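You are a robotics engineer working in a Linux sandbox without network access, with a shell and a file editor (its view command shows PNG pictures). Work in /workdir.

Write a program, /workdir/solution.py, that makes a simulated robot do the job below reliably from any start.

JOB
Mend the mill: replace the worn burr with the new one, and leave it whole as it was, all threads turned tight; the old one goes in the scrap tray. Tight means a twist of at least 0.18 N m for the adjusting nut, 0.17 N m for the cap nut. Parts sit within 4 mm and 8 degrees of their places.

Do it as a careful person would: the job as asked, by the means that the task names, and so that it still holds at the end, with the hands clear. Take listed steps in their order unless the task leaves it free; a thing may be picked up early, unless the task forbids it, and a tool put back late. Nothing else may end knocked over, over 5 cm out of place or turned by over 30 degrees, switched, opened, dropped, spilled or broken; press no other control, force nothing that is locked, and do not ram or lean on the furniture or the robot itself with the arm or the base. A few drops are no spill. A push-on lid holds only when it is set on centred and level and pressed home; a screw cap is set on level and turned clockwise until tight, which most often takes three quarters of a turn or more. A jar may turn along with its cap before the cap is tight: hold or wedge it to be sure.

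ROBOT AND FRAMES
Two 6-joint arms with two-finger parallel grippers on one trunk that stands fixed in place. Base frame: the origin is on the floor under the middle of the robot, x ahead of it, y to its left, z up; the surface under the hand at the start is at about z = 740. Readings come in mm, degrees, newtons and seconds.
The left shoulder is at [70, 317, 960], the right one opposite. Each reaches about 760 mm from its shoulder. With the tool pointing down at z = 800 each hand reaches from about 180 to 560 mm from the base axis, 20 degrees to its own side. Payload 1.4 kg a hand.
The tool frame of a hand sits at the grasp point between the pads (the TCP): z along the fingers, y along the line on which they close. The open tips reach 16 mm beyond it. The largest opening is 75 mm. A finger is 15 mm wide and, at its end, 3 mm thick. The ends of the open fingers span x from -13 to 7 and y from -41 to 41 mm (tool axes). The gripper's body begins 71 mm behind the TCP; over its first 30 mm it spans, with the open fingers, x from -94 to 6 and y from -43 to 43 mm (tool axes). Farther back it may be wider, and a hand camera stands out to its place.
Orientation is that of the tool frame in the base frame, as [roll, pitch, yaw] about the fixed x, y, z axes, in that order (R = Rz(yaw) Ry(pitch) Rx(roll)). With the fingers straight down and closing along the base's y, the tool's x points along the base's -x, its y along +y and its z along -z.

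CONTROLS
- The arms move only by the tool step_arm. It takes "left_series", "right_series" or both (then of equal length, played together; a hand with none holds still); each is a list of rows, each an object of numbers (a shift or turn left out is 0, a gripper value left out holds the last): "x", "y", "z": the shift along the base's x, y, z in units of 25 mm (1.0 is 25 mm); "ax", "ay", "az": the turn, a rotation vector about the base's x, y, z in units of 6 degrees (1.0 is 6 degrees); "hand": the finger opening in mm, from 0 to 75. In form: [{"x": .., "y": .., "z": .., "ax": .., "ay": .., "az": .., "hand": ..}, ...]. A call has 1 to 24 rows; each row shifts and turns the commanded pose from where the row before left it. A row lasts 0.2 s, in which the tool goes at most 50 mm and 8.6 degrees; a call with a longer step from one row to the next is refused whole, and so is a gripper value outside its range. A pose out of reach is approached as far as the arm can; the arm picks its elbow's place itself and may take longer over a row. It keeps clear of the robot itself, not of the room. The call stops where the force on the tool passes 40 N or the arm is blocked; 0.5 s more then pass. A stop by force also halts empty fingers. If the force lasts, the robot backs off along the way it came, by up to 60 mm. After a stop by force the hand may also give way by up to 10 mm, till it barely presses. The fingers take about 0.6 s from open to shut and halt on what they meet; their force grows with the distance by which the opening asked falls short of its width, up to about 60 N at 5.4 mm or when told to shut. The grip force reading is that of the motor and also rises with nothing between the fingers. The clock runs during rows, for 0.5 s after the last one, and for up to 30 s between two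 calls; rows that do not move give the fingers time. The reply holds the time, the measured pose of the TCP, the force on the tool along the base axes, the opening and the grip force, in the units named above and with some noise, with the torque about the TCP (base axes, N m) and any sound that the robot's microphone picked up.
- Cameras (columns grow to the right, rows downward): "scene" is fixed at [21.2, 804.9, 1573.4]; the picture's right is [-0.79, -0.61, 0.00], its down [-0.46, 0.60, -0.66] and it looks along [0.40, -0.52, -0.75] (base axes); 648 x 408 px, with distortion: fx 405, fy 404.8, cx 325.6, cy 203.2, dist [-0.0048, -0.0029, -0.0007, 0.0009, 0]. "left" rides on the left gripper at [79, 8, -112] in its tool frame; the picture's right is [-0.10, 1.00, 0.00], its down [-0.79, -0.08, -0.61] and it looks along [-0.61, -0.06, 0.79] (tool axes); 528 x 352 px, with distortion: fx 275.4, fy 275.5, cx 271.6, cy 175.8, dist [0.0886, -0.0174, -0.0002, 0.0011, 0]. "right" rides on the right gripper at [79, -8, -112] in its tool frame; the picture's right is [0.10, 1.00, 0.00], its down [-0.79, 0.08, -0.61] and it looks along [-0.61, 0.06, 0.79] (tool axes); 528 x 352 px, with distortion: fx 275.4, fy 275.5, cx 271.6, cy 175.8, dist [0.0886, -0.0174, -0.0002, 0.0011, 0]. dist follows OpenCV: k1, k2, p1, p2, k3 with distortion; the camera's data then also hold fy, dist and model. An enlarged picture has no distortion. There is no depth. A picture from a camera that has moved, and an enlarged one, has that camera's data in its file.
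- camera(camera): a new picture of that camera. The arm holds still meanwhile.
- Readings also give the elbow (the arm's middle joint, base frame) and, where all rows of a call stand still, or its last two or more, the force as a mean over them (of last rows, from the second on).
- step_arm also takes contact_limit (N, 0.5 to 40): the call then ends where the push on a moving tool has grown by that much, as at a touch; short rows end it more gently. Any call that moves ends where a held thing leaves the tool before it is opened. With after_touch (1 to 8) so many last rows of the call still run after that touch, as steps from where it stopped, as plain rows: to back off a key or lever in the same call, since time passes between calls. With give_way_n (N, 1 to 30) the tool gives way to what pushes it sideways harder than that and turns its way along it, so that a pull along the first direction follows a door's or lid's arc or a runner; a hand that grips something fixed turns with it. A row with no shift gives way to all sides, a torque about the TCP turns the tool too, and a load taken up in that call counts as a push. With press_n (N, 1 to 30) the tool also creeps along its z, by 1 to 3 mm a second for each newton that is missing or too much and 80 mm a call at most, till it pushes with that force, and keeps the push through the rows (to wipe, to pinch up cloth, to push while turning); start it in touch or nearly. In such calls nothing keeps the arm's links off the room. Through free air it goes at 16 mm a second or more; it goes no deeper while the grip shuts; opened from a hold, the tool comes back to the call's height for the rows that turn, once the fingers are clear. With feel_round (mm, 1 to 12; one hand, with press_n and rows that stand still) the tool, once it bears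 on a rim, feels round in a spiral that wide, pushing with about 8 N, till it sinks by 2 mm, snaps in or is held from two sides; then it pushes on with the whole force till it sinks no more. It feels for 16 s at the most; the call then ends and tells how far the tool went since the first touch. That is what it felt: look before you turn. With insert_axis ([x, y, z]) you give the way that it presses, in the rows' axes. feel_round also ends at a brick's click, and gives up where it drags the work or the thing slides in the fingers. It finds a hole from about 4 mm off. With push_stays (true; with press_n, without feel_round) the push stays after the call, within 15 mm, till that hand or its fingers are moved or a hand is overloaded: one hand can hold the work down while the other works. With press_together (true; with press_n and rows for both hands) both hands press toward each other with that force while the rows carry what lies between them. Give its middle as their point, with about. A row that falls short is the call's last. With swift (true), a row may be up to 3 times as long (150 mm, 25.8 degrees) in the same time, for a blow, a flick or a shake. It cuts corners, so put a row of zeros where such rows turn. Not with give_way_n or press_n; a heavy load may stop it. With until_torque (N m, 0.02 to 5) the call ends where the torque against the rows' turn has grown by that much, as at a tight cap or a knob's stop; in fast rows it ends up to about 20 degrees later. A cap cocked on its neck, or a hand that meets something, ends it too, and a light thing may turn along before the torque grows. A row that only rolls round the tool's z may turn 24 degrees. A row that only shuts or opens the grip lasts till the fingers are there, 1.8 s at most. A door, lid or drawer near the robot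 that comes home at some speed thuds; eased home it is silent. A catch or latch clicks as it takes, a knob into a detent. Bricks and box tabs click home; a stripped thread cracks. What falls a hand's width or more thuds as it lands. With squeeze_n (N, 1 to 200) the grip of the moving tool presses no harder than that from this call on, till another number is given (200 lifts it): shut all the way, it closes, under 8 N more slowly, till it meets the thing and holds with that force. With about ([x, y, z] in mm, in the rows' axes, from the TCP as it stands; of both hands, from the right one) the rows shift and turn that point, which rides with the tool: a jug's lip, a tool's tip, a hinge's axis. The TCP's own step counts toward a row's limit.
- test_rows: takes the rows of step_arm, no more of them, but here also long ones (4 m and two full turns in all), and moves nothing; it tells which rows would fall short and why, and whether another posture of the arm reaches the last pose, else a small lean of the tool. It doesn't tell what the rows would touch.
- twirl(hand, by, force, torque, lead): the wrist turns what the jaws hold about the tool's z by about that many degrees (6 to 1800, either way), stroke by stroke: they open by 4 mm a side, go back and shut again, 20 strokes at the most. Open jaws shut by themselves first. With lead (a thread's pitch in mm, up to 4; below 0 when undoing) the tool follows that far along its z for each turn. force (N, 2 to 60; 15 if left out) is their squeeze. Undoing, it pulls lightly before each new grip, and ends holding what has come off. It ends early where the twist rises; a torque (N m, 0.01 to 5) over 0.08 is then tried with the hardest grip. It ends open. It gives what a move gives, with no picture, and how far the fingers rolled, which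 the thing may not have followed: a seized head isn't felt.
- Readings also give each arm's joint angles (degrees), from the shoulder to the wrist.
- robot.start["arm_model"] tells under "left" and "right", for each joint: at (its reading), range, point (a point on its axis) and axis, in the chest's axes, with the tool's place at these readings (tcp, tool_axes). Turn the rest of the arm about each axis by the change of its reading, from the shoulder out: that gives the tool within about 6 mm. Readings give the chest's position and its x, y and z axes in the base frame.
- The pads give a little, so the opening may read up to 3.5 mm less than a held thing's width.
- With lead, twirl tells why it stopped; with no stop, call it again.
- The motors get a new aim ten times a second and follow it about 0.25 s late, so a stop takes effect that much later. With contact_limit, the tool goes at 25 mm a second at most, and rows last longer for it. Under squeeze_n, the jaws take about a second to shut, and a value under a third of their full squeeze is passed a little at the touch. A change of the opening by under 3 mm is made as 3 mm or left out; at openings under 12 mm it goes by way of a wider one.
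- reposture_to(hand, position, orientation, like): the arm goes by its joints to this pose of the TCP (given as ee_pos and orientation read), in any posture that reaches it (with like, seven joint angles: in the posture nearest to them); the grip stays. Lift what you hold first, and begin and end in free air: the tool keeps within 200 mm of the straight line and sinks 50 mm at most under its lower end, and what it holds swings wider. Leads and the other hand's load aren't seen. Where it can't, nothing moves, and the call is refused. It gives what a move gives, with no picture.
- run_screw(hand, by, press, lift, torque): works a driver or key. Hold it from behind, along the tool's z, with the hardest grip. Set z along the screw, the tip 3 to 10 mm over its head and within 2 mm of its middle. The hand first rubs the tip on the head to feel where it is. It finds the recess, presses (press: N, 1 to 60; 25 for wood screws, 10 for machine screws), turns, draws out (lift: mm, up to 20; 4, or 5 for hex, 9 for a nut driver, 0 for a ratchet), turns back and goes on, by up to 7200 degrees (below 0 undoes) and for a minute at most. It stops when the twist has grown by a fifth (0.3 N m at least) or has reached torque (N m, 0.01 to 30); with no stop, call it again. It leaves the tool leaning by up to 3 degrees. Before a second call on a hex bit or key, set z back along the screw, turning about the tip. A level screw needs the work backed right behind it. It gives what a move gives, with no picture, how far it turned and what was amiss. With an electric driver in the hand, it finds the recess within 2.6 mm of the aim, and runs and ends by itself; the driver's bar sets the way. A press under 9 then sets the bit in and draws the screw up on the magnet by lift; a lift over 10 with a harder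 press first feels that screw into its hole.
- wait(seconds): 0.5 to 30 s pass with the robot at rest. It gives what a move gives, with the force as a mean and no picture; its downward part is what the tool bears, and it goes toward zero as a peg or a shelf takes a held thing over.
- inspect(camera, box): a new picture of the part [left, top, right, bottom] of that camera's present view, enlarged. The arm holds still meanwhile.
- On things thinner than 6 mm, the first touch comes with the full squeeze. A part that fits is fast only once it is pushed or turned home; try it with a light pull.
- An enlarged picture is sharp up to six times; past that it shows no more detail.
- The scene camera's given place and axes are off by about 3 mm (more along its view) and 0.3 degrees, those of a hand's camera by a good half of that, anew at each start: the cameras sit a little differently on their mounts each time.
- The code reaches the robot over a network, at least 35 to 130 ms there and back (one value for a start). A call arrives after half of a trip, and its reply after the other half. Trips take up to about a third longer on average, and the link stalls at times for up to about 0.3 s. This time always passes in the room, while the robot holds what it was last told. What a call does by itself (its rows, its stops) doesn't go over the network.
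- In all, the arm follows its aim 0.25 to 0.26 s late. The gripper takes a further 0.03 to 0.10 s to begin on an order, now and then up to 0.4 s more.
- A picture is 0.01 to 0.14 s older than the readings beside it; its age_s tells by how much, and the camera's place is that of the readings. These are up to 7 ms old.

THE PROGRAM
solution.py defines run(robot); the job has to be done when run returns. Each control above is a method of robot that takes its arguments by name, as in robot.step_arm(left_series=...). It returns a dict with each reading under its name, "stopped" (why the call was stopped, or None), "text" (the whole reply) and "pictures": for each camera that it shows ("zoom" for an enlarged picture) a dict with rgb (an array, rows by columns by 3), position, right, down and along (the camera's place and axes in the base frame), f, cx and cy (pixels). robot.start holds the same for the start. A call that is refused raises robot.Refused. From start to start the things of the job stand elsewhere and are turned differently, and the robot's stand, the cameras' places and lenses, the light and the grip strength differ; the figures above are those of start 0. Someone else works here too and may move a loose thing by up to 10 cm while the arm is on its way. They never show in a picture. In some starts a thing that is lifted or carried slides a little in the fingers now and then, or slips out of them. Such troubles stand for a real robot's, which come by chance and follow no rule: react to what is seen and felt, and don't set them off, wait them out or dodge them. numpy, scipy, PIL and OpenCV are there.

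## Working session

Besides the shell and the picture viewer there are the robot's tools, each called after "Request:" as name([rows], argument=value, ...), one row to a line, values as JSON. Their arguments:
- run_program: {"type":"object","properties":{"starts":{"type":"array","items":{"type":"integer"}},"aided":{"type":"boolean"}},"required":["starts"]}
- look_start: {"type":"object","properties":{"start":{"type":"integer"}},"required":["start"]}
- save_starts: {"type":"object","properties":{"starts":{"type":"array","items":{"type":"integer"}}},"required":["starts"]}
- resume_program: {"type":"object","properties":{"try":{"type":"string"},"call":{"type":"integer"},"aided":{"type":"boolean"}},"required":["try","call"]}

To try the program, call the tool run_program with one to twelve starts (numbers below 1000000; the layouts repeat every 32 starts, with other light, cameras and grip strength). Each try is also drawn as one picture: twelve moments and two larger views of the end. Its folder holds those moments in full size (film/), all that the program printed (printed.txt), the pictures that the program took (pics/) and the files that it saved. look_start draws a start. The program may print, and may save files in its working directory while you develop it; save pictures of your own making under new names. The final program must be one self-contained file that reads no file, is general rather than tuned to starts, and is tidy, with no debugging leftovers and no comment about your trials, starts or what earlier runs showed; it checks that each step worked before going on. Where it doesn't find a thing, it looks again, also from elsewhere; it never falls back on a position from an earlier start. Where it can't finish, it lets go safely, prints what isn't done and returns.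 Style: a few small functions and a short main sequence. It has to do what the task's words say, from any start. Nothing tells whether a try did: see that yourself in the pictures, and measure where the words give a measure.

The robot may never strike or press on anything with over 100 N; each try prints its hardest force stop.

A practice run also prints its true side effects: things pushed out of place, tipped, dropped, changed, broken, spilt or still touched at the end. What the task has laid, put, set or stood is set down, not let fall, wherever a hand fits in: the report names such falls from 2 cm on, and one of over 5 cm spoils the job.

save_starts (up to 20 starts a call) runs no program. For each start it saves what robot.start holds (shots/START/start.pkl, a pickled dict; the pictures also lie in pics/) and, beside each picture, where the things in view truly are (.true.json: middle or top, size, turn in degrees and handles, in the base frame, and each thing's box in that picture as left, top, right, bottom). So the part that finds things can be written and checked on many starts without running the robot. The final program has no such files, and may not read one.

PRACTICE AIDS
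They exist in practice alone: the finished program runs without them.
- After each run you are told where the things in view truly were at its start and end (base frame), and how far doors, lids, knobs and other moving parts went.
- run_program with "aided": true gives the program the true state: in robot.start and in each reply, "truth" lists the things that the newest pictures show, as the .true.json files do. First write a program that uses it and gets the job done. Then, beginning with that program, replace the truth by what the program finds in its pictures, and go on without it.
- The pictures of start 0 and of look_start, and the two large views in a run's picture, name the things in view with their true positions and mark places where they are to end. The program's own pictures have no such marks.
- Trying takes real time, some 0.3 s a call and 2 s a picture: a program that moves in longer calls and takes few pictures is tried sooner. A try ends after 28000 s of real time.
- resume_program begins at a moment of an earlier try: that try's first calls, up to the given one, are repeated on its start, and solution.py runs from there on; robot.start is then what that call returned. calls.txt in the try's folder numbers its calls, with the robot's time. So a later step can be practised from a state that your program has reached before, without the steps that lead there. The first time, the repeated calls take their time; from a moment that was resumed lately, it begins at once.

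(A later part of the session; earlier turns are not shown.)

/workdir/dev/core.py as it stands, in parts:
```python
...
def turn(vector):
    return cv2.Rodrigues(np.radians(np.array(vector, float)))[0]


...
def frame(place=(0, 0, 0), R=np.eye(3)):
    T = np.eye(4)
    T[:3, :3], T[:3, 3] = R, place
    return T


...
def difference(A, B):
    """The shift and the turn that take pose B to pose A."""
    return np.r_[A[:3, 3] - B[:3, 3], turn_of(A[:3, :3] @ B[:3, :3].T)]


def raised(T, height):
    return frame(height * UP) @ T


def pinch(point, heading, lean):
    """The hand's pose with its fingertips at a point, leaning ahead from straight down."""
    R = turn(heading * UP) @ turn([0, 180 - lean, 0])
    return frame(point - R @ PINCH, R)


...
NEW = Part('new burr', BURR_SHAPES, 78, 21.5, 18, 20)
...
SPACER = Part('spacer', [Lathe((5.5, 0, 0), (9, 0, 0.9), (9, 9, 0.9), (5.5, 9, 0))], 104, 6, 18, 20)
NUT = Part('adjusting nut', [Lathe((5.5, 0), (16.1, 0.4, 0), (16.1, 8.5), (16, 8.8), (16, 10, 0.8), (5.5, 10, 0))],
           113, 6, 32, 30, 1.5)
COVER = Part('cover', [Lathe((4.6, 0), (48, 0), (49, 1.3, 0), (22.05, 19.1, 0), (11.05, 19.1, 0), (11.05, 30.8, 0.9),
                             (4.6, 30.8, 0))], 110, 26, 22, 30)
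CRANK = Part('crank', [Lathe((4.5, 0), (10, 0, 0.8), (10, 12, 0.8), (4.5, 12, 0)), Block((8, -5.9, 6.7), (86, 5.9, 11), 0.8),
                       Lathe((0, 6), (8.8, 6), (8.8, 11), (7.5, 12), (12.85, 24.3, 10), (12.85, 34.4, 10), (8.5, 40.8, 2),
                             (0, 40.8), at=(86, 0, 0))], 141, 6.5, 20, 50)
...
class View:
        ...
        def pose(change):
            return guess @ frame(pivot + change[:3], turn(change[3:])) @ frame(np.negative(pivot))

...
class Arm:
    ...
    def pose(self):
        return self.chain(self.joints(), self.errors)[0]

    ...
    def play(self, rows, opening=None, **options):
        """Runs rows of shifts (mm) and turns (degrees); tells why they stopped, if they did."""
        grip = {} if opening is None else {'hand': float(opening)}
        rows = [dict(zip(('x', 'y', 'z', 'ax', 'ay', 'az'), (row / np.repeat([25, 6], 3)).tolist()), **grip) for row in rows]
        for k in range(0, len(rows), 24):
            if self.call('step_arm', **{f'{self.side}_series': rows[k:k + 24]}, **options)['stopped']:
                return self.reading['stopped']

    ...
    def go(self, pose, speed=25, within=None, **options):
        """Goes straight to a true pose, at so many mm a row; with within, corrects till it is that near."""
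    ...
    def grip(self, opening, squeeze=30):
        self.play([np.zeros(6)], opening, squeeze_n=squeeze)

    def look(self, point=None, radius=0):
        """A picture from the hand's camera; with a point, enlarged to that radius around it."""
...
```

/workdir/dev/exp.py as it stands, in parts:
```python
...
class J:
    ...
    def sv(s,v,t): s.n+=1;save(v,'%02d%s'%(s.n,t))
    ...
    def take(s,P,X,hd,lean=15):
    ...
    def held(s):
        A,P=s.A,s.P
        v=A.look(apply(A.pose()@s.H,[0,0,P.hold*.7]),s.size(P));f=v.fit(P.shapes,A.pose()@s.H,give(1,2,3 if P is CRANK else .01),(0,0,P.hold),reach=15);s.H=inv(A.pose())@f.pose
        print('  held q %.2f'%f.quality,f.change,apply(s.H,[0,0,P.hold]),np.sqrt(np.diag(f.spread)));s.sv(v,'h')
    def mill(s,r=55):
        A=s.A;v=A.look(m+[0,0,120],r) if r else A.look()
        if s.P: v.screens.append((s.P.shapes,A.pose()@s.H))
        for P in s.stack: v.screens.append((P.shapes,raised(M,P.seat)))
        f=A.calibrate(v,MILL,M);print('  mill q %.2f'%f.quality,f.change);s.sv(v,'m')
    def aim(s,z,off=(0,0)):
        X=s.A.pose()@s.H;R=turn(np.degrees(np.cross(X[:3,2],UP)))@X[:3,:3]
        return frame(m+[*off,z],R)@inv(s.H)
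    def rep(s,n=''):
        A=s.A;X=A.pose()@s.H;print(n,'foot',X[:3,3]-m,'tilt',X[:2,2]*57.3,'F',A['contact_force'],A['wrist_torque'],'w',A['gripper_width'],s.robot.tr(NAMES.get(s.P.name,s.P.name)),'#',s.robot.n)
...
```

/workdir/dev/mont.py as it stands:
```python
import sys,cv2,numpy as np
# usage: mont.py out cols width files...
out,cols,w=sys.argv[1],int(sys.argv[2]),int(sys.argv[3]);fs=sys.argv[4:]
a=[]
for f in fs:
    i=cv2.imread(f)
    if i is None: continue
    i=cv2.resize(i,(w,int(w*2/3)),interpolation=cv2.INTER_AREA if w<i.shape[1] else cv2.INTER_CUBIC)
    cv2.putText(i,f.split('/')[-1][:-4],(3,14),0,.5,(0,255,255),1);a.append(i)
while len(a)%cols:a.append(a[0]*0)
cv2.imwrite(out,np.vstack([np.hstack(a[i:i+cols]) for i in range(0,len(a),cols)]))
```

View /tmp/m.png

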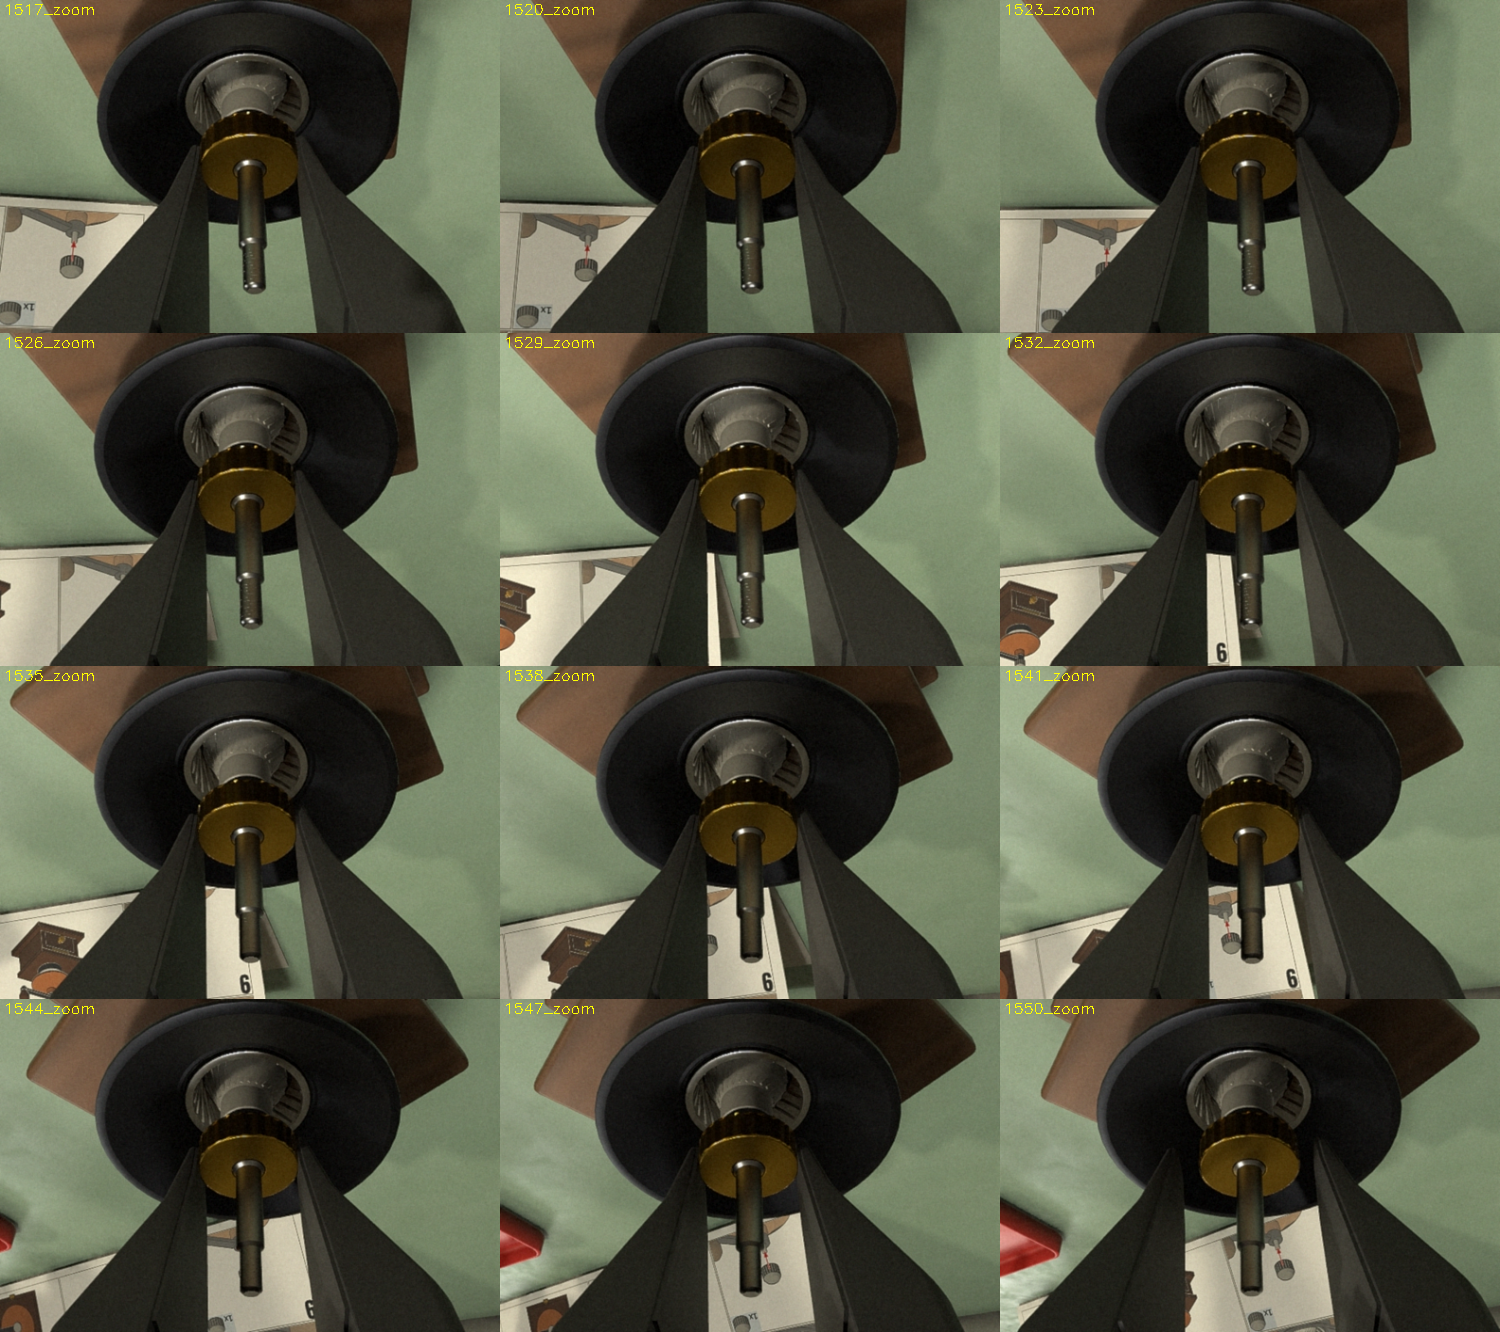

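```bash
cd /workdir; cat > solution.py <<'E'
import sys;sys.path.insert(0,'/workdir/dev')
from exp import *
def run(robot):
    j=J(robot);A=j.A;robot=j.robot
    A.grip(44)
    z=113.0
    P=NUT
    A.go(pinch(m+[0,0,z+P.hold-1],y0+40,15),within=1.0,opening=P.width+10)
    A.grip(0,200);T0=A.pose();last=T0;C=A.read
    for k in range(24):
        N=frame(m,turn([0,0,-3]))@frame(-m)@last
        A.play([difference(N,last)]+[np.zeros(6)]*2);last=N
        d=difference(A.pose(),T0)
        A.look(m+[0,0,120],55) if k%2==0 else None
        print(k,'cmd',-3*(k+1),'turned',d[5].round(1),A['wrist_torque'],A['contact_force'],A['gripper_width'],A['finger_force'],robot.tr('adjusting nut')[:2],robot.tr('coffee mill')[:2])
    A.grip(44)
    v=A.look(m+[0,0,120],55);j.sv(v,'end');print(robot.tr('adjusting nut'),robot.tr('coffee mill'))
E
```

```text
(no output)
```

Request:
resume_program(try="018_start14", call=1427, aided=true)

```text
start 14: the program ran to its end; ended at 1625 s after 42 calls; force stops 0; side effects: none; picture: runs/020_start14/film.png
truly, at the start (base frame, mm): coffee mill middle [427.0, 182.0, 822.0], turned -64.0 degrees; grounds drawer middle [412.0, 175.0, 772.0], turned -64.0 degrees; burr middle [417.0, 31.0, 753.0], turned -149.0 degrees; copper hopper cover middle [427.0, 182.0, 865.0], turned -64.0 degrees; crank handle middle [446.0, 142.0, 901.0], turned -64.0 degrees; cap nut middle [427.0, 182.0, 903.0], turned -64.0 degrees; scrap top [524.0, -142.0, 744.0], turned 93.0 degrees; scrap tray middle [524.0, -142.0, 751.0], turned 93.0 degrees; leaflet middle [731.0, -34.0, 873.0], turned -83.0 degrees
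truly, at the end (base frame, mm): coffee mill middle [422.0, 189.0, 822.0], turned -85.0 degrees; grounds drawer middle [406.0, 188.0, 772.0], turned -85.0 degrees; grinding ring middle [422.0, 189.0, 824.0], turned -85.0 degrees; burr middle [422.0, 189.0, 831.0], turned -151.0 degrees; spacer sleeve middle [422.0, 189.0, 848.0], turned -32.0 degrees; copper hopper cover middle [281.0, 436.0, 755.0], turned -16.0 degrees; crank handle middle [454.0, 415.0, 760.0], turned 20.0 degrees; adjusting nut middle [422.0, 189.0, 858.0], turned -104.0 degrees; cap nut middle [335.0, 326.0, 750.0], turned -56.0 degrees; worn burr middle [304.0, 257.0, 753.0], turned -46.0 degrees; scrap top [524.0, -142.0, 744.0], turned 93.0 degrees; scrap tray middle [524.0, -142.0, 751.0], turned 93.0 degrees; leaflet middle [731.0, -34.0, 873.0], turned -83.0 degrees
858.0], -68.0) ([427.0, 182.0, 822.0], -64.0)
6 cmd -21 turned -17.6 [0.11 0.03 0.53] [ 2.  -2.5  0.5] 30.0 56.1 ([427.0, 182.0, 858.0], -70.0) ([427.0, 182.0, 822.0], -64.0)
7 cmd -24 turned -20.3 [0.1  0.03 0.54] [ 1.8 -2.4  1.5] 30.0 55.6 ([427.0, 182.0, 858.0], -72.0) ([427.0, 182.0, 822.0], -64.0)
8 cmd -27 turned -23.0 [0.1 0.1 0.6] [ 1.2 -2.3  1.3] 30.0 55.5 ([427.0, 182.0, 858.0], -74.0) ([427.0, 182.0, 822.0], -65.0)
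9 cmd -30 turned -26.4 [0.25 0.07 0.6 ] [ 2.  -2.1  1. ] 30.0 56.3 ([426.0, 183.0, 858.0], -77.0) ([426.0, 183.0, 822.0], -66.0)
10 cmd -33 turned -29.2 [ 0.29 -0.02  0.64] [ 0.2 -2.7  1.6] 30.2 55.9 ([426.0, 183.0, 858.0], -79.0) ([426.0, 183.0, 822.0], -68.0)
11 cmd -36 turned -32.0 [0.03 0.14 0.65] [-0.6 -0.7  1.7] 30.2 55.8 ([425.0, 184.0, 858.0], -82.0) ([425.0, 184.0, 822.0], -69.0)
12 cmd -39 turned -35.0 [ 0.21 -0.03  0.76] [ 2.1 -4.   1.1] 30.4 56.1 ([425.0, 184.0, 858.0], -84.0) ([425.0, 184.0, 822.0], -71.0)
13 cmd -42 turned -37.8 [0.12 0.07 0.66] [-0.4 -0.3  0.4] 30.4 55.7 ([424.0, 185.0, 858.0], -87.0) ([424.0, 185.0, 822.0], -73.0)
14 cmd -45 turned -41.3 [0.33 0.08 0.7 ] [ 1.5 -3.   0.2] 30.4 56.4 ([424.0, 186.0, 858.0], -90.0) ([424.0, 186.0, 822.0], -75.0)
15 cmd -48 turned -43.6 [0.02 0.09 0.64] [-1.7  0.3 -0.1] 30.4 56.5 ([424.0, 186.0, 858.0], -92.0) ([424.0, 186.0, 822.0], -77.0)
16 cmd -51 turned -46.4 [0.08 0.16 0.68] [ 0.9 -1.5  2.8] 30.4 55.8 ([423.0, 187.0, 858.0], -94.0) ([423.0, 187.0, 822.0], -78.0)
17 cmd -54 turned -49.7 [0.11 0.07 0.69] [ 0.5 -1.1  1.8] 30.4 56.5 ([423.0, 187.0, 858.0], -96.0) ([423.0, 187.0, 822.0], -80.0)
18 cmd -57 turned -53.4 [ 0.18 -0.02  0.58] [-2.5 -0.2 -0.1] 30.6 55.6 ([423.0, 188.0, 858.0], -99.0) ([423.0, 188.0, 822.0], -83.0)
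19 cmd -60 turned -55.5 [0.15 0.03 0.64] [-1.  -1.3  1. ] 30.6 55.9 ([422.0, 188.0, 858.0], -101.0) ([422.0, 188.0, 822.0], -83.0)
20 cmd -63 turned -59.0 [0.22 0.25 0.58] [ 1.7 -2.1  2.4] 30.8 55.8 ([422.0, 189.0, 858.0], -103.0) ([422.0, 189.0, 822.0], -85.0)
21 cmd -66 turned -62.1 [0.21 0.04 0.59] [-4.2  0.1 -0.6] 30.8 56.0 ([422.0, 189.0, 858.0], -103.0) ([422.0, 189.0, 822.0], -85.0)
22 cmd -69 turned -65.4 [ 0.17 -0.11  0.54] [-3.5 -1.2 -0.2] 30.8 55.7 ([422.0, 189.0, 858.0], -104.0) ([422.0, 189.0, 822.0], -85.0)
23 cmd -72 turned -68.9 [ 0.14 -0.11  0.46] [-3.   0.5 -0.2] 30.8 56.0 ([422.0, 189.0, 858.0], -104.0) ([422.0, 189.0, 822.0], -85.0)
([422.0, 189.0, 858.0], -104.0, 0, [853.0, 863.0]) ([422.0, 189.0, 822.0], -85.0, 0, [740.0, 905.0])
```

```bash
cd /workdir; cat runs/020_start14/printed.txt | cut -c1-200; tail -2 runs/019_start14/calls.txt
```

```text
0 cmd -3 turned -1.5 [0.13 0.21 0.16] [ 0.8  0.  -0.4] 30.2 55.8 ([427.0, 182.0, 858.0], -58.0) ([427.0, 182.0, 822.0], -64.0)
1 cmd -6 turned -4.6 [0.29 0.18 0.21] [-0.3 -1.7  0.8] 30.0 55.9 ([427.0, 182.0, 858.0], -59.0) ([427.0, 182.0, 822.0], -64.0)
2 cmd -9 turned -7.2 [-0.01  0.03  0.25] [ 1.  -0.9  0.8] 30.0 55.6 ([427.0, 182.0, 858.0], -61.0) ([427.0, 182.0, 822.0], -64.0)
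3 cmd -12 turned -9.9 [0.05 0.08 0.32] [ 2.  -1.2  2.1] 30.0 56.5 ([427.0, 182.0, 858.0], -63.0) ([427.0, 182.0, 822.0], -64.0)
4 cmd -15 turned -12.5 [0.15 0.09 0.39] [ 0.4 -1.4  0.6] 30.0 56.6 ([427.0, 182.0, 858.0], -65.0) ([427.0, 182.0, 822.0], -64.0)
5 cmd -18 turned -15.0 [0.11 0.06 0.45] [ 2.2 -1.5  0.7] 30.0 55.8 ([427.0, 182.0, 858.0], -68.0) ([427.0, 182.0, 822.0], -64.0)
6 cmd -21 turned -17.6 [0.11 0.03 0.53] [ 2.  -2.5  0.5] 30.0 56.1 ([427.0, 182.0, 858.0], -70.0) ([427.0, 182.0, 822.0], -64.0)
7 cmd -24 turned -20.3 [0.1  0.03 0.54] [ 1.8 -2.4  1.5] 30.0 55.6 ([427.0, 182.0, 858.0], -72.0) ([427.0, 182.0, 822.0], -64.0)
8 cmd -27 turned -23.0 [0.1 0.1 0.6] [ 1.2 -2.3  1.3] 30.0 55.5 ([427.0, 182.0, 858.0], -74.0) ([427.0, 182.0, 822.0], -65.0)
9 cmd -30 turned -26.4 [0.25 0.07 0.6 ] [ 2.  -2.1  1. ] 30.0 56.3 ([426.0, 183.0, 858.0], -77.0) ([426.0, 183.0, 822.0], -66.0)
10 cmd -33 turned -29.2 [ 0.29 -0.02  0.64] [ 0.2 -2.7  1.6] 30.2 55.9 ([426.0, 183.0, 858.0], -79.0) ([426.0, 183.0, 822.0], -68.0)
11 cmd -36 turned -32.0 [0.03 0.14 0.65] [-0.6 -0.7  1.7] 30.2 55.8 ([425.0, 184.0, 858.0], -82.0) ([425.0, 184.0, 822.0], -69.0)
12 cmd -39 turned -35.0 [ 0.21 -0.03  0.76] [ 2.1 -4.   1.1] 30.4 56.1 ([425.0, 184.0, 858.0], -84.0) ([425.0, 184.0, 822.0], -71.0)
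13 cmd -42 turned -37.8 [0.12 0.07 0.66] [-0.4 -0.3  0.4] 30.4 55.7 ([424.0, 185.0, 858.0], -87.0) ([424.0, 185.0, 822.0], -73.0)
14 cmd -45 turned -41.3 [0.33 0.08 0.7 ] [ 1.5 -3.   0.2] 30.4 56.4 ([424.0, 186.0, 858.0], -90.0) ([424.0, 186.0, 822.0], -75.0)
15 cmd -48 turned -43.6 [0.02 0.09 0.64] [-1.7  0.3 -0.1] 30.4 56.5 ([424.0, 186.0, 858.0], -92.0) ([424.0, 186.0, 822.0], -77.0)
16 cmd -51 turned -46.4 [0.08 0.16 0.68] [ 0.9 -1.5  2.8] 30.4 55.8 ([423.0, 187.0, 858.0], -94.0) ([423.0, 187.0, 822.0], -78.0)
17 cmd -54 turned -49.7 [0.11 0.07 0.69] [ 0.5 -1.1  1.8] 30.4 56.5 ([423.0, 187.0, 858.0], -96.0) ([423.0, 187.0, 822.0], -80.0)
18 cmd -57 turned -53.4 [ 0.18 -0.02  0.58] [-2.5 -0.2 -0.1] 30.6 55.6 ([423.0, 188.0, 858.0], -99.0) ([423.0, 188.0, 822.0], -83.0)
19 cmd -60 turned -55.5 [0.15 0.03 0.64] [-1.  -1.3  1. ] 30.6 55.9 ([422.0, 188.0, 858.0], -101.0) ([422.0, 188.0, 822.0], -83.0)
20 cmd -63 turned -59.0 [0.22 0.25 0.58] [ 1.7 -2.1  2.4] 30.8 55.8 ([422.0, 189.0, 858.0], -103.0) ([422.0, 189.0, 822.0], -85.0)
21 cmd -66 turned -62.1 [0.21 0.04 0.59] [-4.2  0.1 -0.6] 30.8 56.0 ([422.0, 189.0, 858.0], -103.0) ([422.0, 189.0, 822.0], -85.0)
22 cmd -69 turned -65.4 [ 0.17 -0.11  0.54] [-3.5 -1.2 -0.2] 30.8 55.7 ([422.0, 189.0, 858.0], -104.0) ([422.0, 189.0, 822.0], -85.0)
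23 cmd -72 turned -68.9 [ 0.14 -0.11  0.46] [-3.   0.5 -0.2] 30.8 56.0 ([422.0, 189.0, 858.0], -104.0) ([422.0, 189.0, 822.0], -85.0)
([422.0, 189.0, 858.0], -104.0, 0, [853.0, 863.0]) ([422.0, 189.0, 822.0], -85.0, 0, [740.0, 905.0])
1469 1626.7 s step_arm
1470 1626.8 s inspect
```

```bash
cd /workdir; cat > solution.py <<'E'
import sys;sys.path.insert(0,'/workdir/dev')
from exp import *
def run(robot):
    j=J(robot);A=j.A;robot=j.robot
    j.stack=[NEW,SPACER,NUT]
    A.go(raised(A.pose(),90))
    j.take(COVER,frame([281,436,740]),31)
    X=A.pose()@j.H
    A.go(frame(m+[0,0,185],turn([0,0,y0-31])@X[:3,:3])@inv(j.H));j.rep('over')
    j.mill(0);j.mill(90);j.held()
    A.go(j.aim(170),within=.8);j.mill(0);j.mill(90);j.rep('170')
    for z in (152,146,140,134,128,120,114,110,107):
        A.go(j.aim(z),speed=3,within=.8 if z>147 else None);j.rep(z)
        v=A.look(m+[0,0,130],60);j.sv(v,'d');j.rep(z)
    A.grip(COVER.width+14);A.go(raised(A.pose(),70));j.P=None;j.stack.append(COVER);j.mill(70)
    print(robot.tr('copper hopper cover'),robot.n)
    j.take(CRANK,frame([412,400,740],turn([0,0,20])),20+46)
    X=A.pose()@j.H;yaw=np.degrees(np.arctan2(X[1,0],X[0,0]))
    A.go(frame(m+[0,0,185],turn([0,0,-64-yaw])@X[:3,:3])@inv(j.H));j.rep('over')
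    j.mill(70);j.held()
    for z in (170,166,160,154,150,146,141,138):
        A.go(j.aim(z),speed=3,within=.8 if z>165 else None);j.rep(z)
        if z==170:j.mill(70)
        v=A.look(m+[0,0,150],40);j.sv(v,'d');j.rep(z)
    A.grip(CRANK.width+14);A.go(raised(A.pose(),70));j.P=None;j.stack.append(CRANK);j.mill(100)
    print(robot.tr('crank handle'),robot.n)
E
```

```text
(no output)
```

Request:
resume_program(try="019_start14", call=1470, aided=true)

```text
start 14: the program ran to its end; ended at 1718 s after 93 calls; force stops 0; side effects: none; picture: runs/021_start14/film.png
truly, at the start (base frame, mm): coffee mill middle [427.0, 182.0, 822.0], turned -64.0 degrees; grounds drawer middle [412.0, 175.0, 772.0], turned -64.0 degrees; burr middle [417.0, 31.0, 753.0], turned -149.0 degrees; copper hopper cover middle [427.0, 182.0, 865.0], turned -64.0 degrees; crank handle middle [446.0, 142.0, 901.0], turned -64.0 degrees; cap nut middle [427.0, 182.0, 903.0], turned -64.0 degrees; scrap top [524.0, -142.0, 744.0], turned 93.0 degrees; scrap tray middle [524.0, -142.0, 751.0], turned 93.0 degrees; leaflet middle [731.0, -34.0, 873.0], turned -83.0 degrees
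truly, at the end (base frame, mm): coffee mill middle [427.0, 182.0, 822.0], turned -64.0 degrees; grounds drawer middle [413.0, 175.0, 772.0], turned -64.0 degrees; grinding ring middle [427.0, 182.0, 824.0], turned -64.0 degrees; burr middle [427.0, 182.0, 831.0], turned -128.0 degrees; copper hopper cover middle [426.0, 182.0, 865.0], turned -64.0 degrees; crank handle middle [589.0, -5.0, 749.0], turned 123.0 degrees; worn burr middle [304.0, 257.0, 753.0], turned -46.0 degrees; scrap top [524.0, -142.0, 744.0], turned 93.0 degrees; scrap tray middle [524.0, -142.0, 751.0], turned 93.0 degrees; leaflet middle [731.0, -34.0, 873.0], turned -83.0 degrees
([457.0, 144.0, 930.0], -53.0, 2, [908.0, 951.0]) # 70
  mill q 0.71 [-0.    0.1   2.72  0.27 -0.04 -0.11]
170 foot [ -0.49  -0.31 167.36] tilt [ 0.28 -0.07] F [ 2.7 -0.4 -0.1] [ 0.08  0.07 -0.01] w 18.4 ([457.0, 144.0, 930.0], -53.0, 2, [908.0, 951.0]) # 72
166 foot [  0.05   0.05 166.43] tilt [-0.17  0.04] F [-1.2  0.8 -1.8] [ 0.05 -0.02  0.03] w 18.4 ([458.0, 144.0, 929.0], -53.0, 2, [908.0, 950.0]) # 77
166 foot [  0.1   -0.21 166.48] tilt [-0.23 -0.01] F [-1.2  0.8 -1.8] [ 0.05 -0.02  0.03] w 18.4 ([458.0, 144.0, 929.0], -53.0, 2, [908.0, 950.0]) # 78
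160 foot [  0.98  -0.53 163.33] tilt [-0.45  0.14] F [-0.3  0.2  0.9] [0.1  0.08 0.  ] w 18.4 ([459.0, 143.0, 927.0], -53.0, 2, [906.0, 948.0]) # 79
160 foot [  1.13  -0.74 163.72] tilt [-0.55  0.1 ] F [-0.3  0.2  0.9] [0.1  0.08 0.  ] w 18.4 ([459.0, 143.0, 927.0], -53.0, 2, [906.0, 948.0]) # 80
154 foot [  1.36   0.58 162.04] tilt [-0.44  0.14] F [ 2.  -1.   6.2] [0.05 0.13 0.09] w 18.4 ([459.0, 143.0, 926.0], -53.0, 2, [905.0, 947.0]) # 81
154 foot [  1.19   0.35 162.35] tilt [-0.5   0.12] F [ 2.  -1.   6.2] [0.05 0.13 0.09] w 18.4 ([459.0, 143.0, 926.0], -53.0, 2, [905.0, 947.0]) # 82
150 foot [  1.63  -0.32 161.04] tilt [-0.73  0.24] F [-0.4 -0.7  9.3] [0.01 0.19 0.  ] w 18.4 ([460.0, 143.0, 923.0], -54.0, 3, [900.0, 946.0]) # 83
150 foot [  1.87  -0.35 161.14] tilt [-0.78  0.24] F [-0.4 -0.7  9.3] [0.01 0.19 0.  ] w 18.4 ([460.0, 143.0, 923.0], -54.0, 3, [900.0, 946.0]) # 84
146 foot [  4.5   -1.54 156.96] tilt [-1.82  0.73] F [-1.6  0.1 12.8] [0.01 0.16 0.03] w 18.4 ([463.0, 141.0, 909.0], -56.0, 21, [870.0, 947.0]) # 85
146 foot [  9.69  -3.12 154.1 ] tilt [-2.64  0.93] F [-1.6  0.1 12.8] [0.01 0.16 0.03] w 18.4 ([468.0, 139.0, 906.0], -56.0, 20, [868.0, 943.0]) # 86
141 foot [ 10.04  -2.59 133.79] tilt [-1.36  0.57] F [-4.3  2.6  6.3] [-0.02  0.   -0.04] w 18.4 ([470.0, 139.0, 884.0], -57.0, 22, [845.0, 923.0]) # 87
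141 foot [  9.91  -3.16 133.79] tilt [-1.39  0.55] F [-4.3  2.6  6.3] [-0.02  0.   -0.04] w 18.4 ([470.0, 139.0, 884.0], -57.0, 22, [845.0, 923.0]) # 88
138 foot [  8.02  -3.42 134.  ] tilt [-1.35  0.56] F [-0.4  1.3  4.7] [-0.02 -0.03  0.04] w 18.4 ([469.0, 139.0, 884.0], -57.0, 22, [845.0, 923.0]) # 89
138 foot [  7.88  -3.77 133.95] tilt [-1.41  0.56] F [-0.4  1.3  4.7] [-0.02 -0.03  0.04] w 18.4 ([469.0, 139.0, 884.0], -57.0, 22, [845.0, 923.0]) # 90
   SOUND ['heard: thud']
  mill q 0.85 [-0.09 -0.48 -1.93 -0.21  0.09 -0.  ]
([589.0, -5.0, 749.0], 123.0, 161, [712.0, 786.0]) 93
```

```bash
cd /workdir; cat runs/021_start14/printed.txt | cut -c1-220; tail -2 runs/021_start14/calls.txt;  python3 dev/mont.py /tmp/m.png 5 400 runs/021_start14/[0-9]*.png
```

```text
cover q 0.95 [275.11 435.55 739.36] [ 0.24 -0.53 57.3 ] ([281.0, 436.0, 755.0], -16.0, 0, [740.0, 771.0])
cover q 0.94 [274.3  435.83 739.75] [ 0.32 -0.63 57.3 ] ([281.0, 436.0, 755.0], -16.0, 0, [740.0, 771.0])
miss [-0.15 -0.46 -0.55 -0.11  0.26  0.1 ]
gripped #14 [271.28 434.24 777.96] F [ 1.  -0.1  0.2] [-0.05  0.   -0.01] w 20.8 26.7
held [-0.05 -0.51 12.67]
  held q 0.86 [-0.17  0.55  0.06  0.06 -0.06 -0.  ] [-0.2   0.05 12.64] [0.1  0.08 0.12 0.12 0.13 0.01]
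over foot [ -0.57   1.55 186.68] tilt [-0.12 -1.07] F [ 4.6 -1.3  0.4] [-0.03  0.09  0.06] w 20.8 ([427.0, 185.0, 942.0], -64.0, 1, [925.0, 959.0]) # 18
  mill q 0.87 [ 1.2  -0.92  0.17 -0.12 -0.05 -0.14]
  mill q 0.83 [-0.04  0.03 -0.01  0.05 -0.06  0.01]
  held q 0.88 [ 0.17  0.14 -0.13 -0.1  -0.06 -0.  ] [-0.37  0.08 12.83] [0.09 0.08 0.12 0.12 0.12 0.01]
  mill q 0.88 [-0.56  0.36 -0.05 -0.02 -0.05  0.07]
  mill q 0.86 [-0.    0.1   0.2   0.06 -0.05 -0.  ]
170 foot [  0.19  -0.98 169.56] tilt [ 0.07 -0.05] F [ 0.4 -0.8 -0.6] [0.04 0.   0.  ] w 20.8 ([427.0, 181.0, 925.0], -64.0, 0, [909.0, 941.0]) # 26
152 foot [ -0.12  -0.54 152.3 ] tilt [ 0.02 -0.04] F [ 0.2 -0.7  0.1] [0.05 0.05 0.01] w 20.8 ([427.0, 181.0, 908.0], -64.0, 0, [892.0, 924.0]) # 28
152 foot [ -0.19  -0.66 152.27] tilt [-0.08 -0.01] F [ 0.2 -0.7  0.1] [0.05 0.05 0.01] w 20.8 ([427.0, 181.0, 908.0], -64.0, 0, [892.0, 924.0]) # 29
146 foot [ -0.44   0.35 146.11] tilt [-0.08 -0.01] F [ 0.1 -0.4  0.4] [0.02 0.   0.03] w 20.8 ([427.0, 182.0, 902.0], -64.0, 0, [886.0, 918.0]) # 30
146 foot [ -0.17  -0.05 146.27] tilt [-0.12  0.01] F [ 0.1 -0.4  0.4] [0.02 0.   0.03] w 20.8 ([427.0, 182.0, 902.0], -64.0, 0, [886.0, 918.0]) # 31
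140 foot [ -0.81   0.72 139.05] tilt [0.04 0.06] F [ 1.7 -0.9  0.4] [0.07 0.03 0.05] w 20.8 ([426.0, 182.0, 895.0], -64.0, 0, [879.0, 911.0]) # 32
140 foot [ -0.55   0.48 139.21] tilt [-0.07  0.02] F [ 1.7 -0.9  0.4] [0.07 0.03 0.05] w 20.8 ([426.0, 182.0, 895.0], -64.0, 0, [879.0, 911.0]) # 33
134 foot [  0.1    0.63 134.46] tilt [-0.06  0.09] F [ 0.2 -1.3 -0.5] [0.03 0.05 0.03] w 20.8 ([427.0, 182.0, 890.0], -64.0, 0, [875.0, 906.0]) # 34
134 foot [  0.15   0.57 134.63] tilt [-0.09  0.01] F [ 0.2 -1.3 -0.5] [0.03 0.05 0.03] w 20.8 ([427.0, 182.0, 890.0], -64.0, 0, [875.0, 906.0]) # 35
128 foot [ -0.2   -0.2  127.72] tilt [ 0.91 -0.12] F [ 0.3 -0.7  0.4] [ 0.06  0.03 -0.02] w 20.8 ([427.0, 182.0, 884.0], -64.0, 1, [867.0, 900.0]) # 36
128 foot [ -0.23  -0.49 127.96] tilt [ 0.75 -0.16] F [ 0.3 -0.7  0.4] [ 0.06  0.03 -0.02] w 20.8 ([427.0, 182.0, 884.0], -64.0, 1, [867.0, 900.0]) # 37
120 foot [ -0.31  -0.2  116.92] tilt [ 0.4  -0.06] F [ 1.8 -0.5  0.1] [ 0.01  0.05 -0.01] w 20.8 ([427.0, 182.0, 873.0], -64.0, 1, [856.0, 889.0]) # 38
120 foot [ -0.42   0.09 117.03] tilt [ 0.31 -0.04] F [ 1.8 -0.5  0.1] [ 0.01  0.05 -0.01] w 20.8 ([427.0, 182.0, 873.0], -64.0, 1, [856.0, 889.0]) # 39
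114 foot [ -0.34   0.36 113.23] tilt [0.21 0.  ] F [ 2.  -1.4  1.9] [0.02 0.08 0.03] w 20.8 ([427.0, 182.0, 869.0], -64.0, 1, [853.0, 885.0]) # 40
114 foot [ -0.28  -0.57 113.29] tilt [0.08 0.01] F [ 2.  -1.4  1.9] [0.02 0.08 0.03] w 20.8 ([427.0, 182.0, 869.0], -64.0, 1, [853.0, 885.0]) # 41
110 foot [ -1.13   0.23 110.14] tilt [0.12 0.04] F [ 2.  -1.5 -0.8] [0.03 0.01 0.03] w 20.8 ([427.0, 182.0, 866.0], -64.0, 0, [850.0, 882.0]) # 42
110 foot [ -0.83   0.11 110.37] tilt [0.04 0.03] F [ 2.  -1.5 -0.8] [0.03 0.01 0.03] w 20.8 ([427.0, 182.0, 866.0], -64.0, 0, [850.0, 882.0]) # 43
107 foot [  0.1    0.22 109.74] tilt [-0.08  0.1 ] F [-0.8 -0.5  1. ] [ 0.02 -0.03  0.  ] w 20.8 ([427.0, 182.0, 866.0], -64.0, 0, [850.0, 881.0]) # 44
107 foot [  0.14   0.54 109.9 ] tilt [-0.14  0.07] F [-0.8 -0.5  1. ] [ 0.02 -0.03  0.  ] w 20.8 ([427.0, 182.0, 866.0], -64.0, 0, [850.0, 881.0]) # 45
  mill q 0.80 [ 0.44 -0.02 -0.34  0.14 -0.01 -0.05]
([427.0, 182.0, 865.0], -64.0, 0, [850.0, 881.0]) 48
crank q 0.92 [407.41 399.89 739.56] [ 0.09 -0.2  57.3 ] ([454.0, 415.0, 760.0], 20.0, 0, [740.0, 781.0])
crank q 0.95 [407.5  401.07 738.61] [ 0.16 -0.18 57.3 ] ([454.0, 415.0, 760.0], 20.0, 0, [740.0, 781.0])
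miss [ 0.08  0.61  0.17  0.14 -0.03 -0.05]
gripped #61 [406.56 397.5  756.67] F [-1.5 -0.7  1.7] [ 0.01 -0.04 -0.01] w 18.4 44.3
held [-0.54  0.55 12.11]
  held q 0.38 [-0.33  0.85  0.83 -1.44 -0.45  1.92] [-1.14  1.37 11.4 ] [0.41 0.38 0.46 0.67 0.58 0.47]
over foot [  2.95   3.69 187.62] tilt [1.26 0.46] F [-0.9  0.7 -1. ] [0.04 0.02 0.08] w 18.4 ([462.0, 148.0, 948.0], -53.0, 1, [926.0, 969.0]) # 65
  mill q 0.77 [ 0.4  -0.74 -0.08 -0.02 -0.03 -0.08]
  held q 0.36 [ 0.48 -0.64 -0.17  0.27 -0.14  0.96] [-0.99  0.58 11.53] [0.46 0.43 0.51 0.69 0.61 0.46]
170 foot [ -0.72  -0.15 169.87] tilt [ 0.07 -0.11] F [ 2.7 -0.4 -0.1] [ 0.08  0.07 -0.01] w 18.4 ([457.0, 144.0, 930.0], -53.0, 2, [908.0, 951.0]) # 70
  mill q 0.71 [-0.    0.1   2.72  0.27 -0.04 -0.11]
170 foot [ -0.49  -0.31 167.36] tilt [ 0.28 -0.07] F [ 2.7 -0.4 -0.1] [ 0.08  0.07 -0.01] w 18.4 ([457.0, 144.0, 930.0], -53.0, 2, [908.0, 951.0]) # 72
166 foot [  0.05   0.05 166.43] tilt [-0.17  0.04] F [-1.2  0.8 -1.8] [ 0.05 -0.02  0.03] w 18.4 ([458.0, 144.0, 929.0], -53.0, 2, [908.0, 950.0]) # 77
166 foot [  0.1   -0.21 166.48] tilt [-0.23 -0.01] F [-1.2  0.8 -1.8] [ 0.05 -0.02  0.03] w 18.4 ([458.0, 144.0, 929.0], -53.0, 2, [908.0, 950.0]) # 78
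160 foot [  0.98  -0.53 163.33] tilt [-0.45  0.14] F [-0.3  0.2  0.9] [0.1  0.08 0.  ] w 18.4 ([459.0, 143.0, 927.0], -53.0, 2, [906.0, 948.0]) # 79
160 foot [  1.13  -0.74 163.72] tilt [-0.55  0.1 ] F [-0.3  0.2  0.9] [0.1  0.08 0.  ] w 18.4 ([459.0, 143.0, 927.0], -53.0, 2, [906.0, 948.0]) # 80
154 foot [  1.36   0.58 162.04] tilt [-0.44  0.14] F [ 2.  -1.   6.2] [0.05 0.13 0.09] w 18.4 ([459.0, 143.0, 926.0], -53.0, 2, [905.0, 947.0]) # 81
154 foot [  1.19   0.35 162.35] tilt [-0.5   0.12] F [ 2.  -1.   6.2] [0.05 0.13 0.09] w 18.4 ([459.0, 143.0, 926.0], -53.0, 2, [905.0, 947.0]) # 82
150 foot [  1.63  -0.32 161.04] tilt [-0.73  0.24] F [-0.4 -0.7  9.3] [0.01 0.19 0.  ] w 18.4 ([460.0, 143.0, 923.0], -54.0, 3, [900.0, 946.0]) # 83
150 foot [  1.87  -0.35 161.14] tilt [-0.78  0.24] F [-0.4 -0.7  9.3] [0.01 0.19 0.  ] w 18.4 ([460.0, 143.0, 923.0], -54.0, 3, [900.0, 946.0]) # 84
146 foot [  4.5   -1.54 156.96] tilt [-1.82  0.73] F [-1.6  0.1 12.8] [0.01 0.16 0.03] w 18.4 ([463.0, 141.0, 909.0], -56.0, 21, [870.0, 947.0]) # 85
146 foot [  9.69  -3.12 154.1 ] tilt [-2.64  0.93] F [-1.6  0.1 12.8] [0.01 0.16 0.03] w 18.4 ([468.0, 139.0, 906.0], -56.0, 20, [868.0, 943.0]) # 86
141 foot [ 10.04  -2.59 133.79] tilt [-1.36  0.57] F [-4.3  2.6  6.3] [-0.02  0.   -0.04] w 18.4 ([470.0, 139.0, 884.0], -57.0, 22, [845.0, 923.0]) # 87
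141 foot [  9.91  -3.16 133.79] tilt [-1.39  0.55] F [-4.3  2.6  6.3] [-0.02  0.   -0.04] w 18.4 ([470.0, 139.0, 884.0], -57.0, 22, [845.0, 923.0]) # 88
138 foot [  8.02  -3.42 134.  ] tilt [-1.35  0.56] F [-0.4  1.3  4.7] [-0.02 -0.03  0.04] w 18.4 ([469.0, 139.0, 884.0], -57.0, 22, [845.0, 923.0]) # 89
138 foot [  7.88  -3.77 133.95] tilt [-1.41  0.56] F [-0.4  1.3  4.7] [-0.02 -0.03  0.04] w 18.4 ([469.0, 139.0, 884.0], -57.0, 22, [845.0, 923.0]) # 90
   SOUND ['heard: thud']
  mill q 0.85 [-0.09 -0.48 -1.93 -0.21  0.09 -0.  ]
([589.0, -5.0, 749.0], 123.0, 161, [712.0, 786.0]) 93
1562 1717.6 s step_arm
1563 1717.8 s inspect
```

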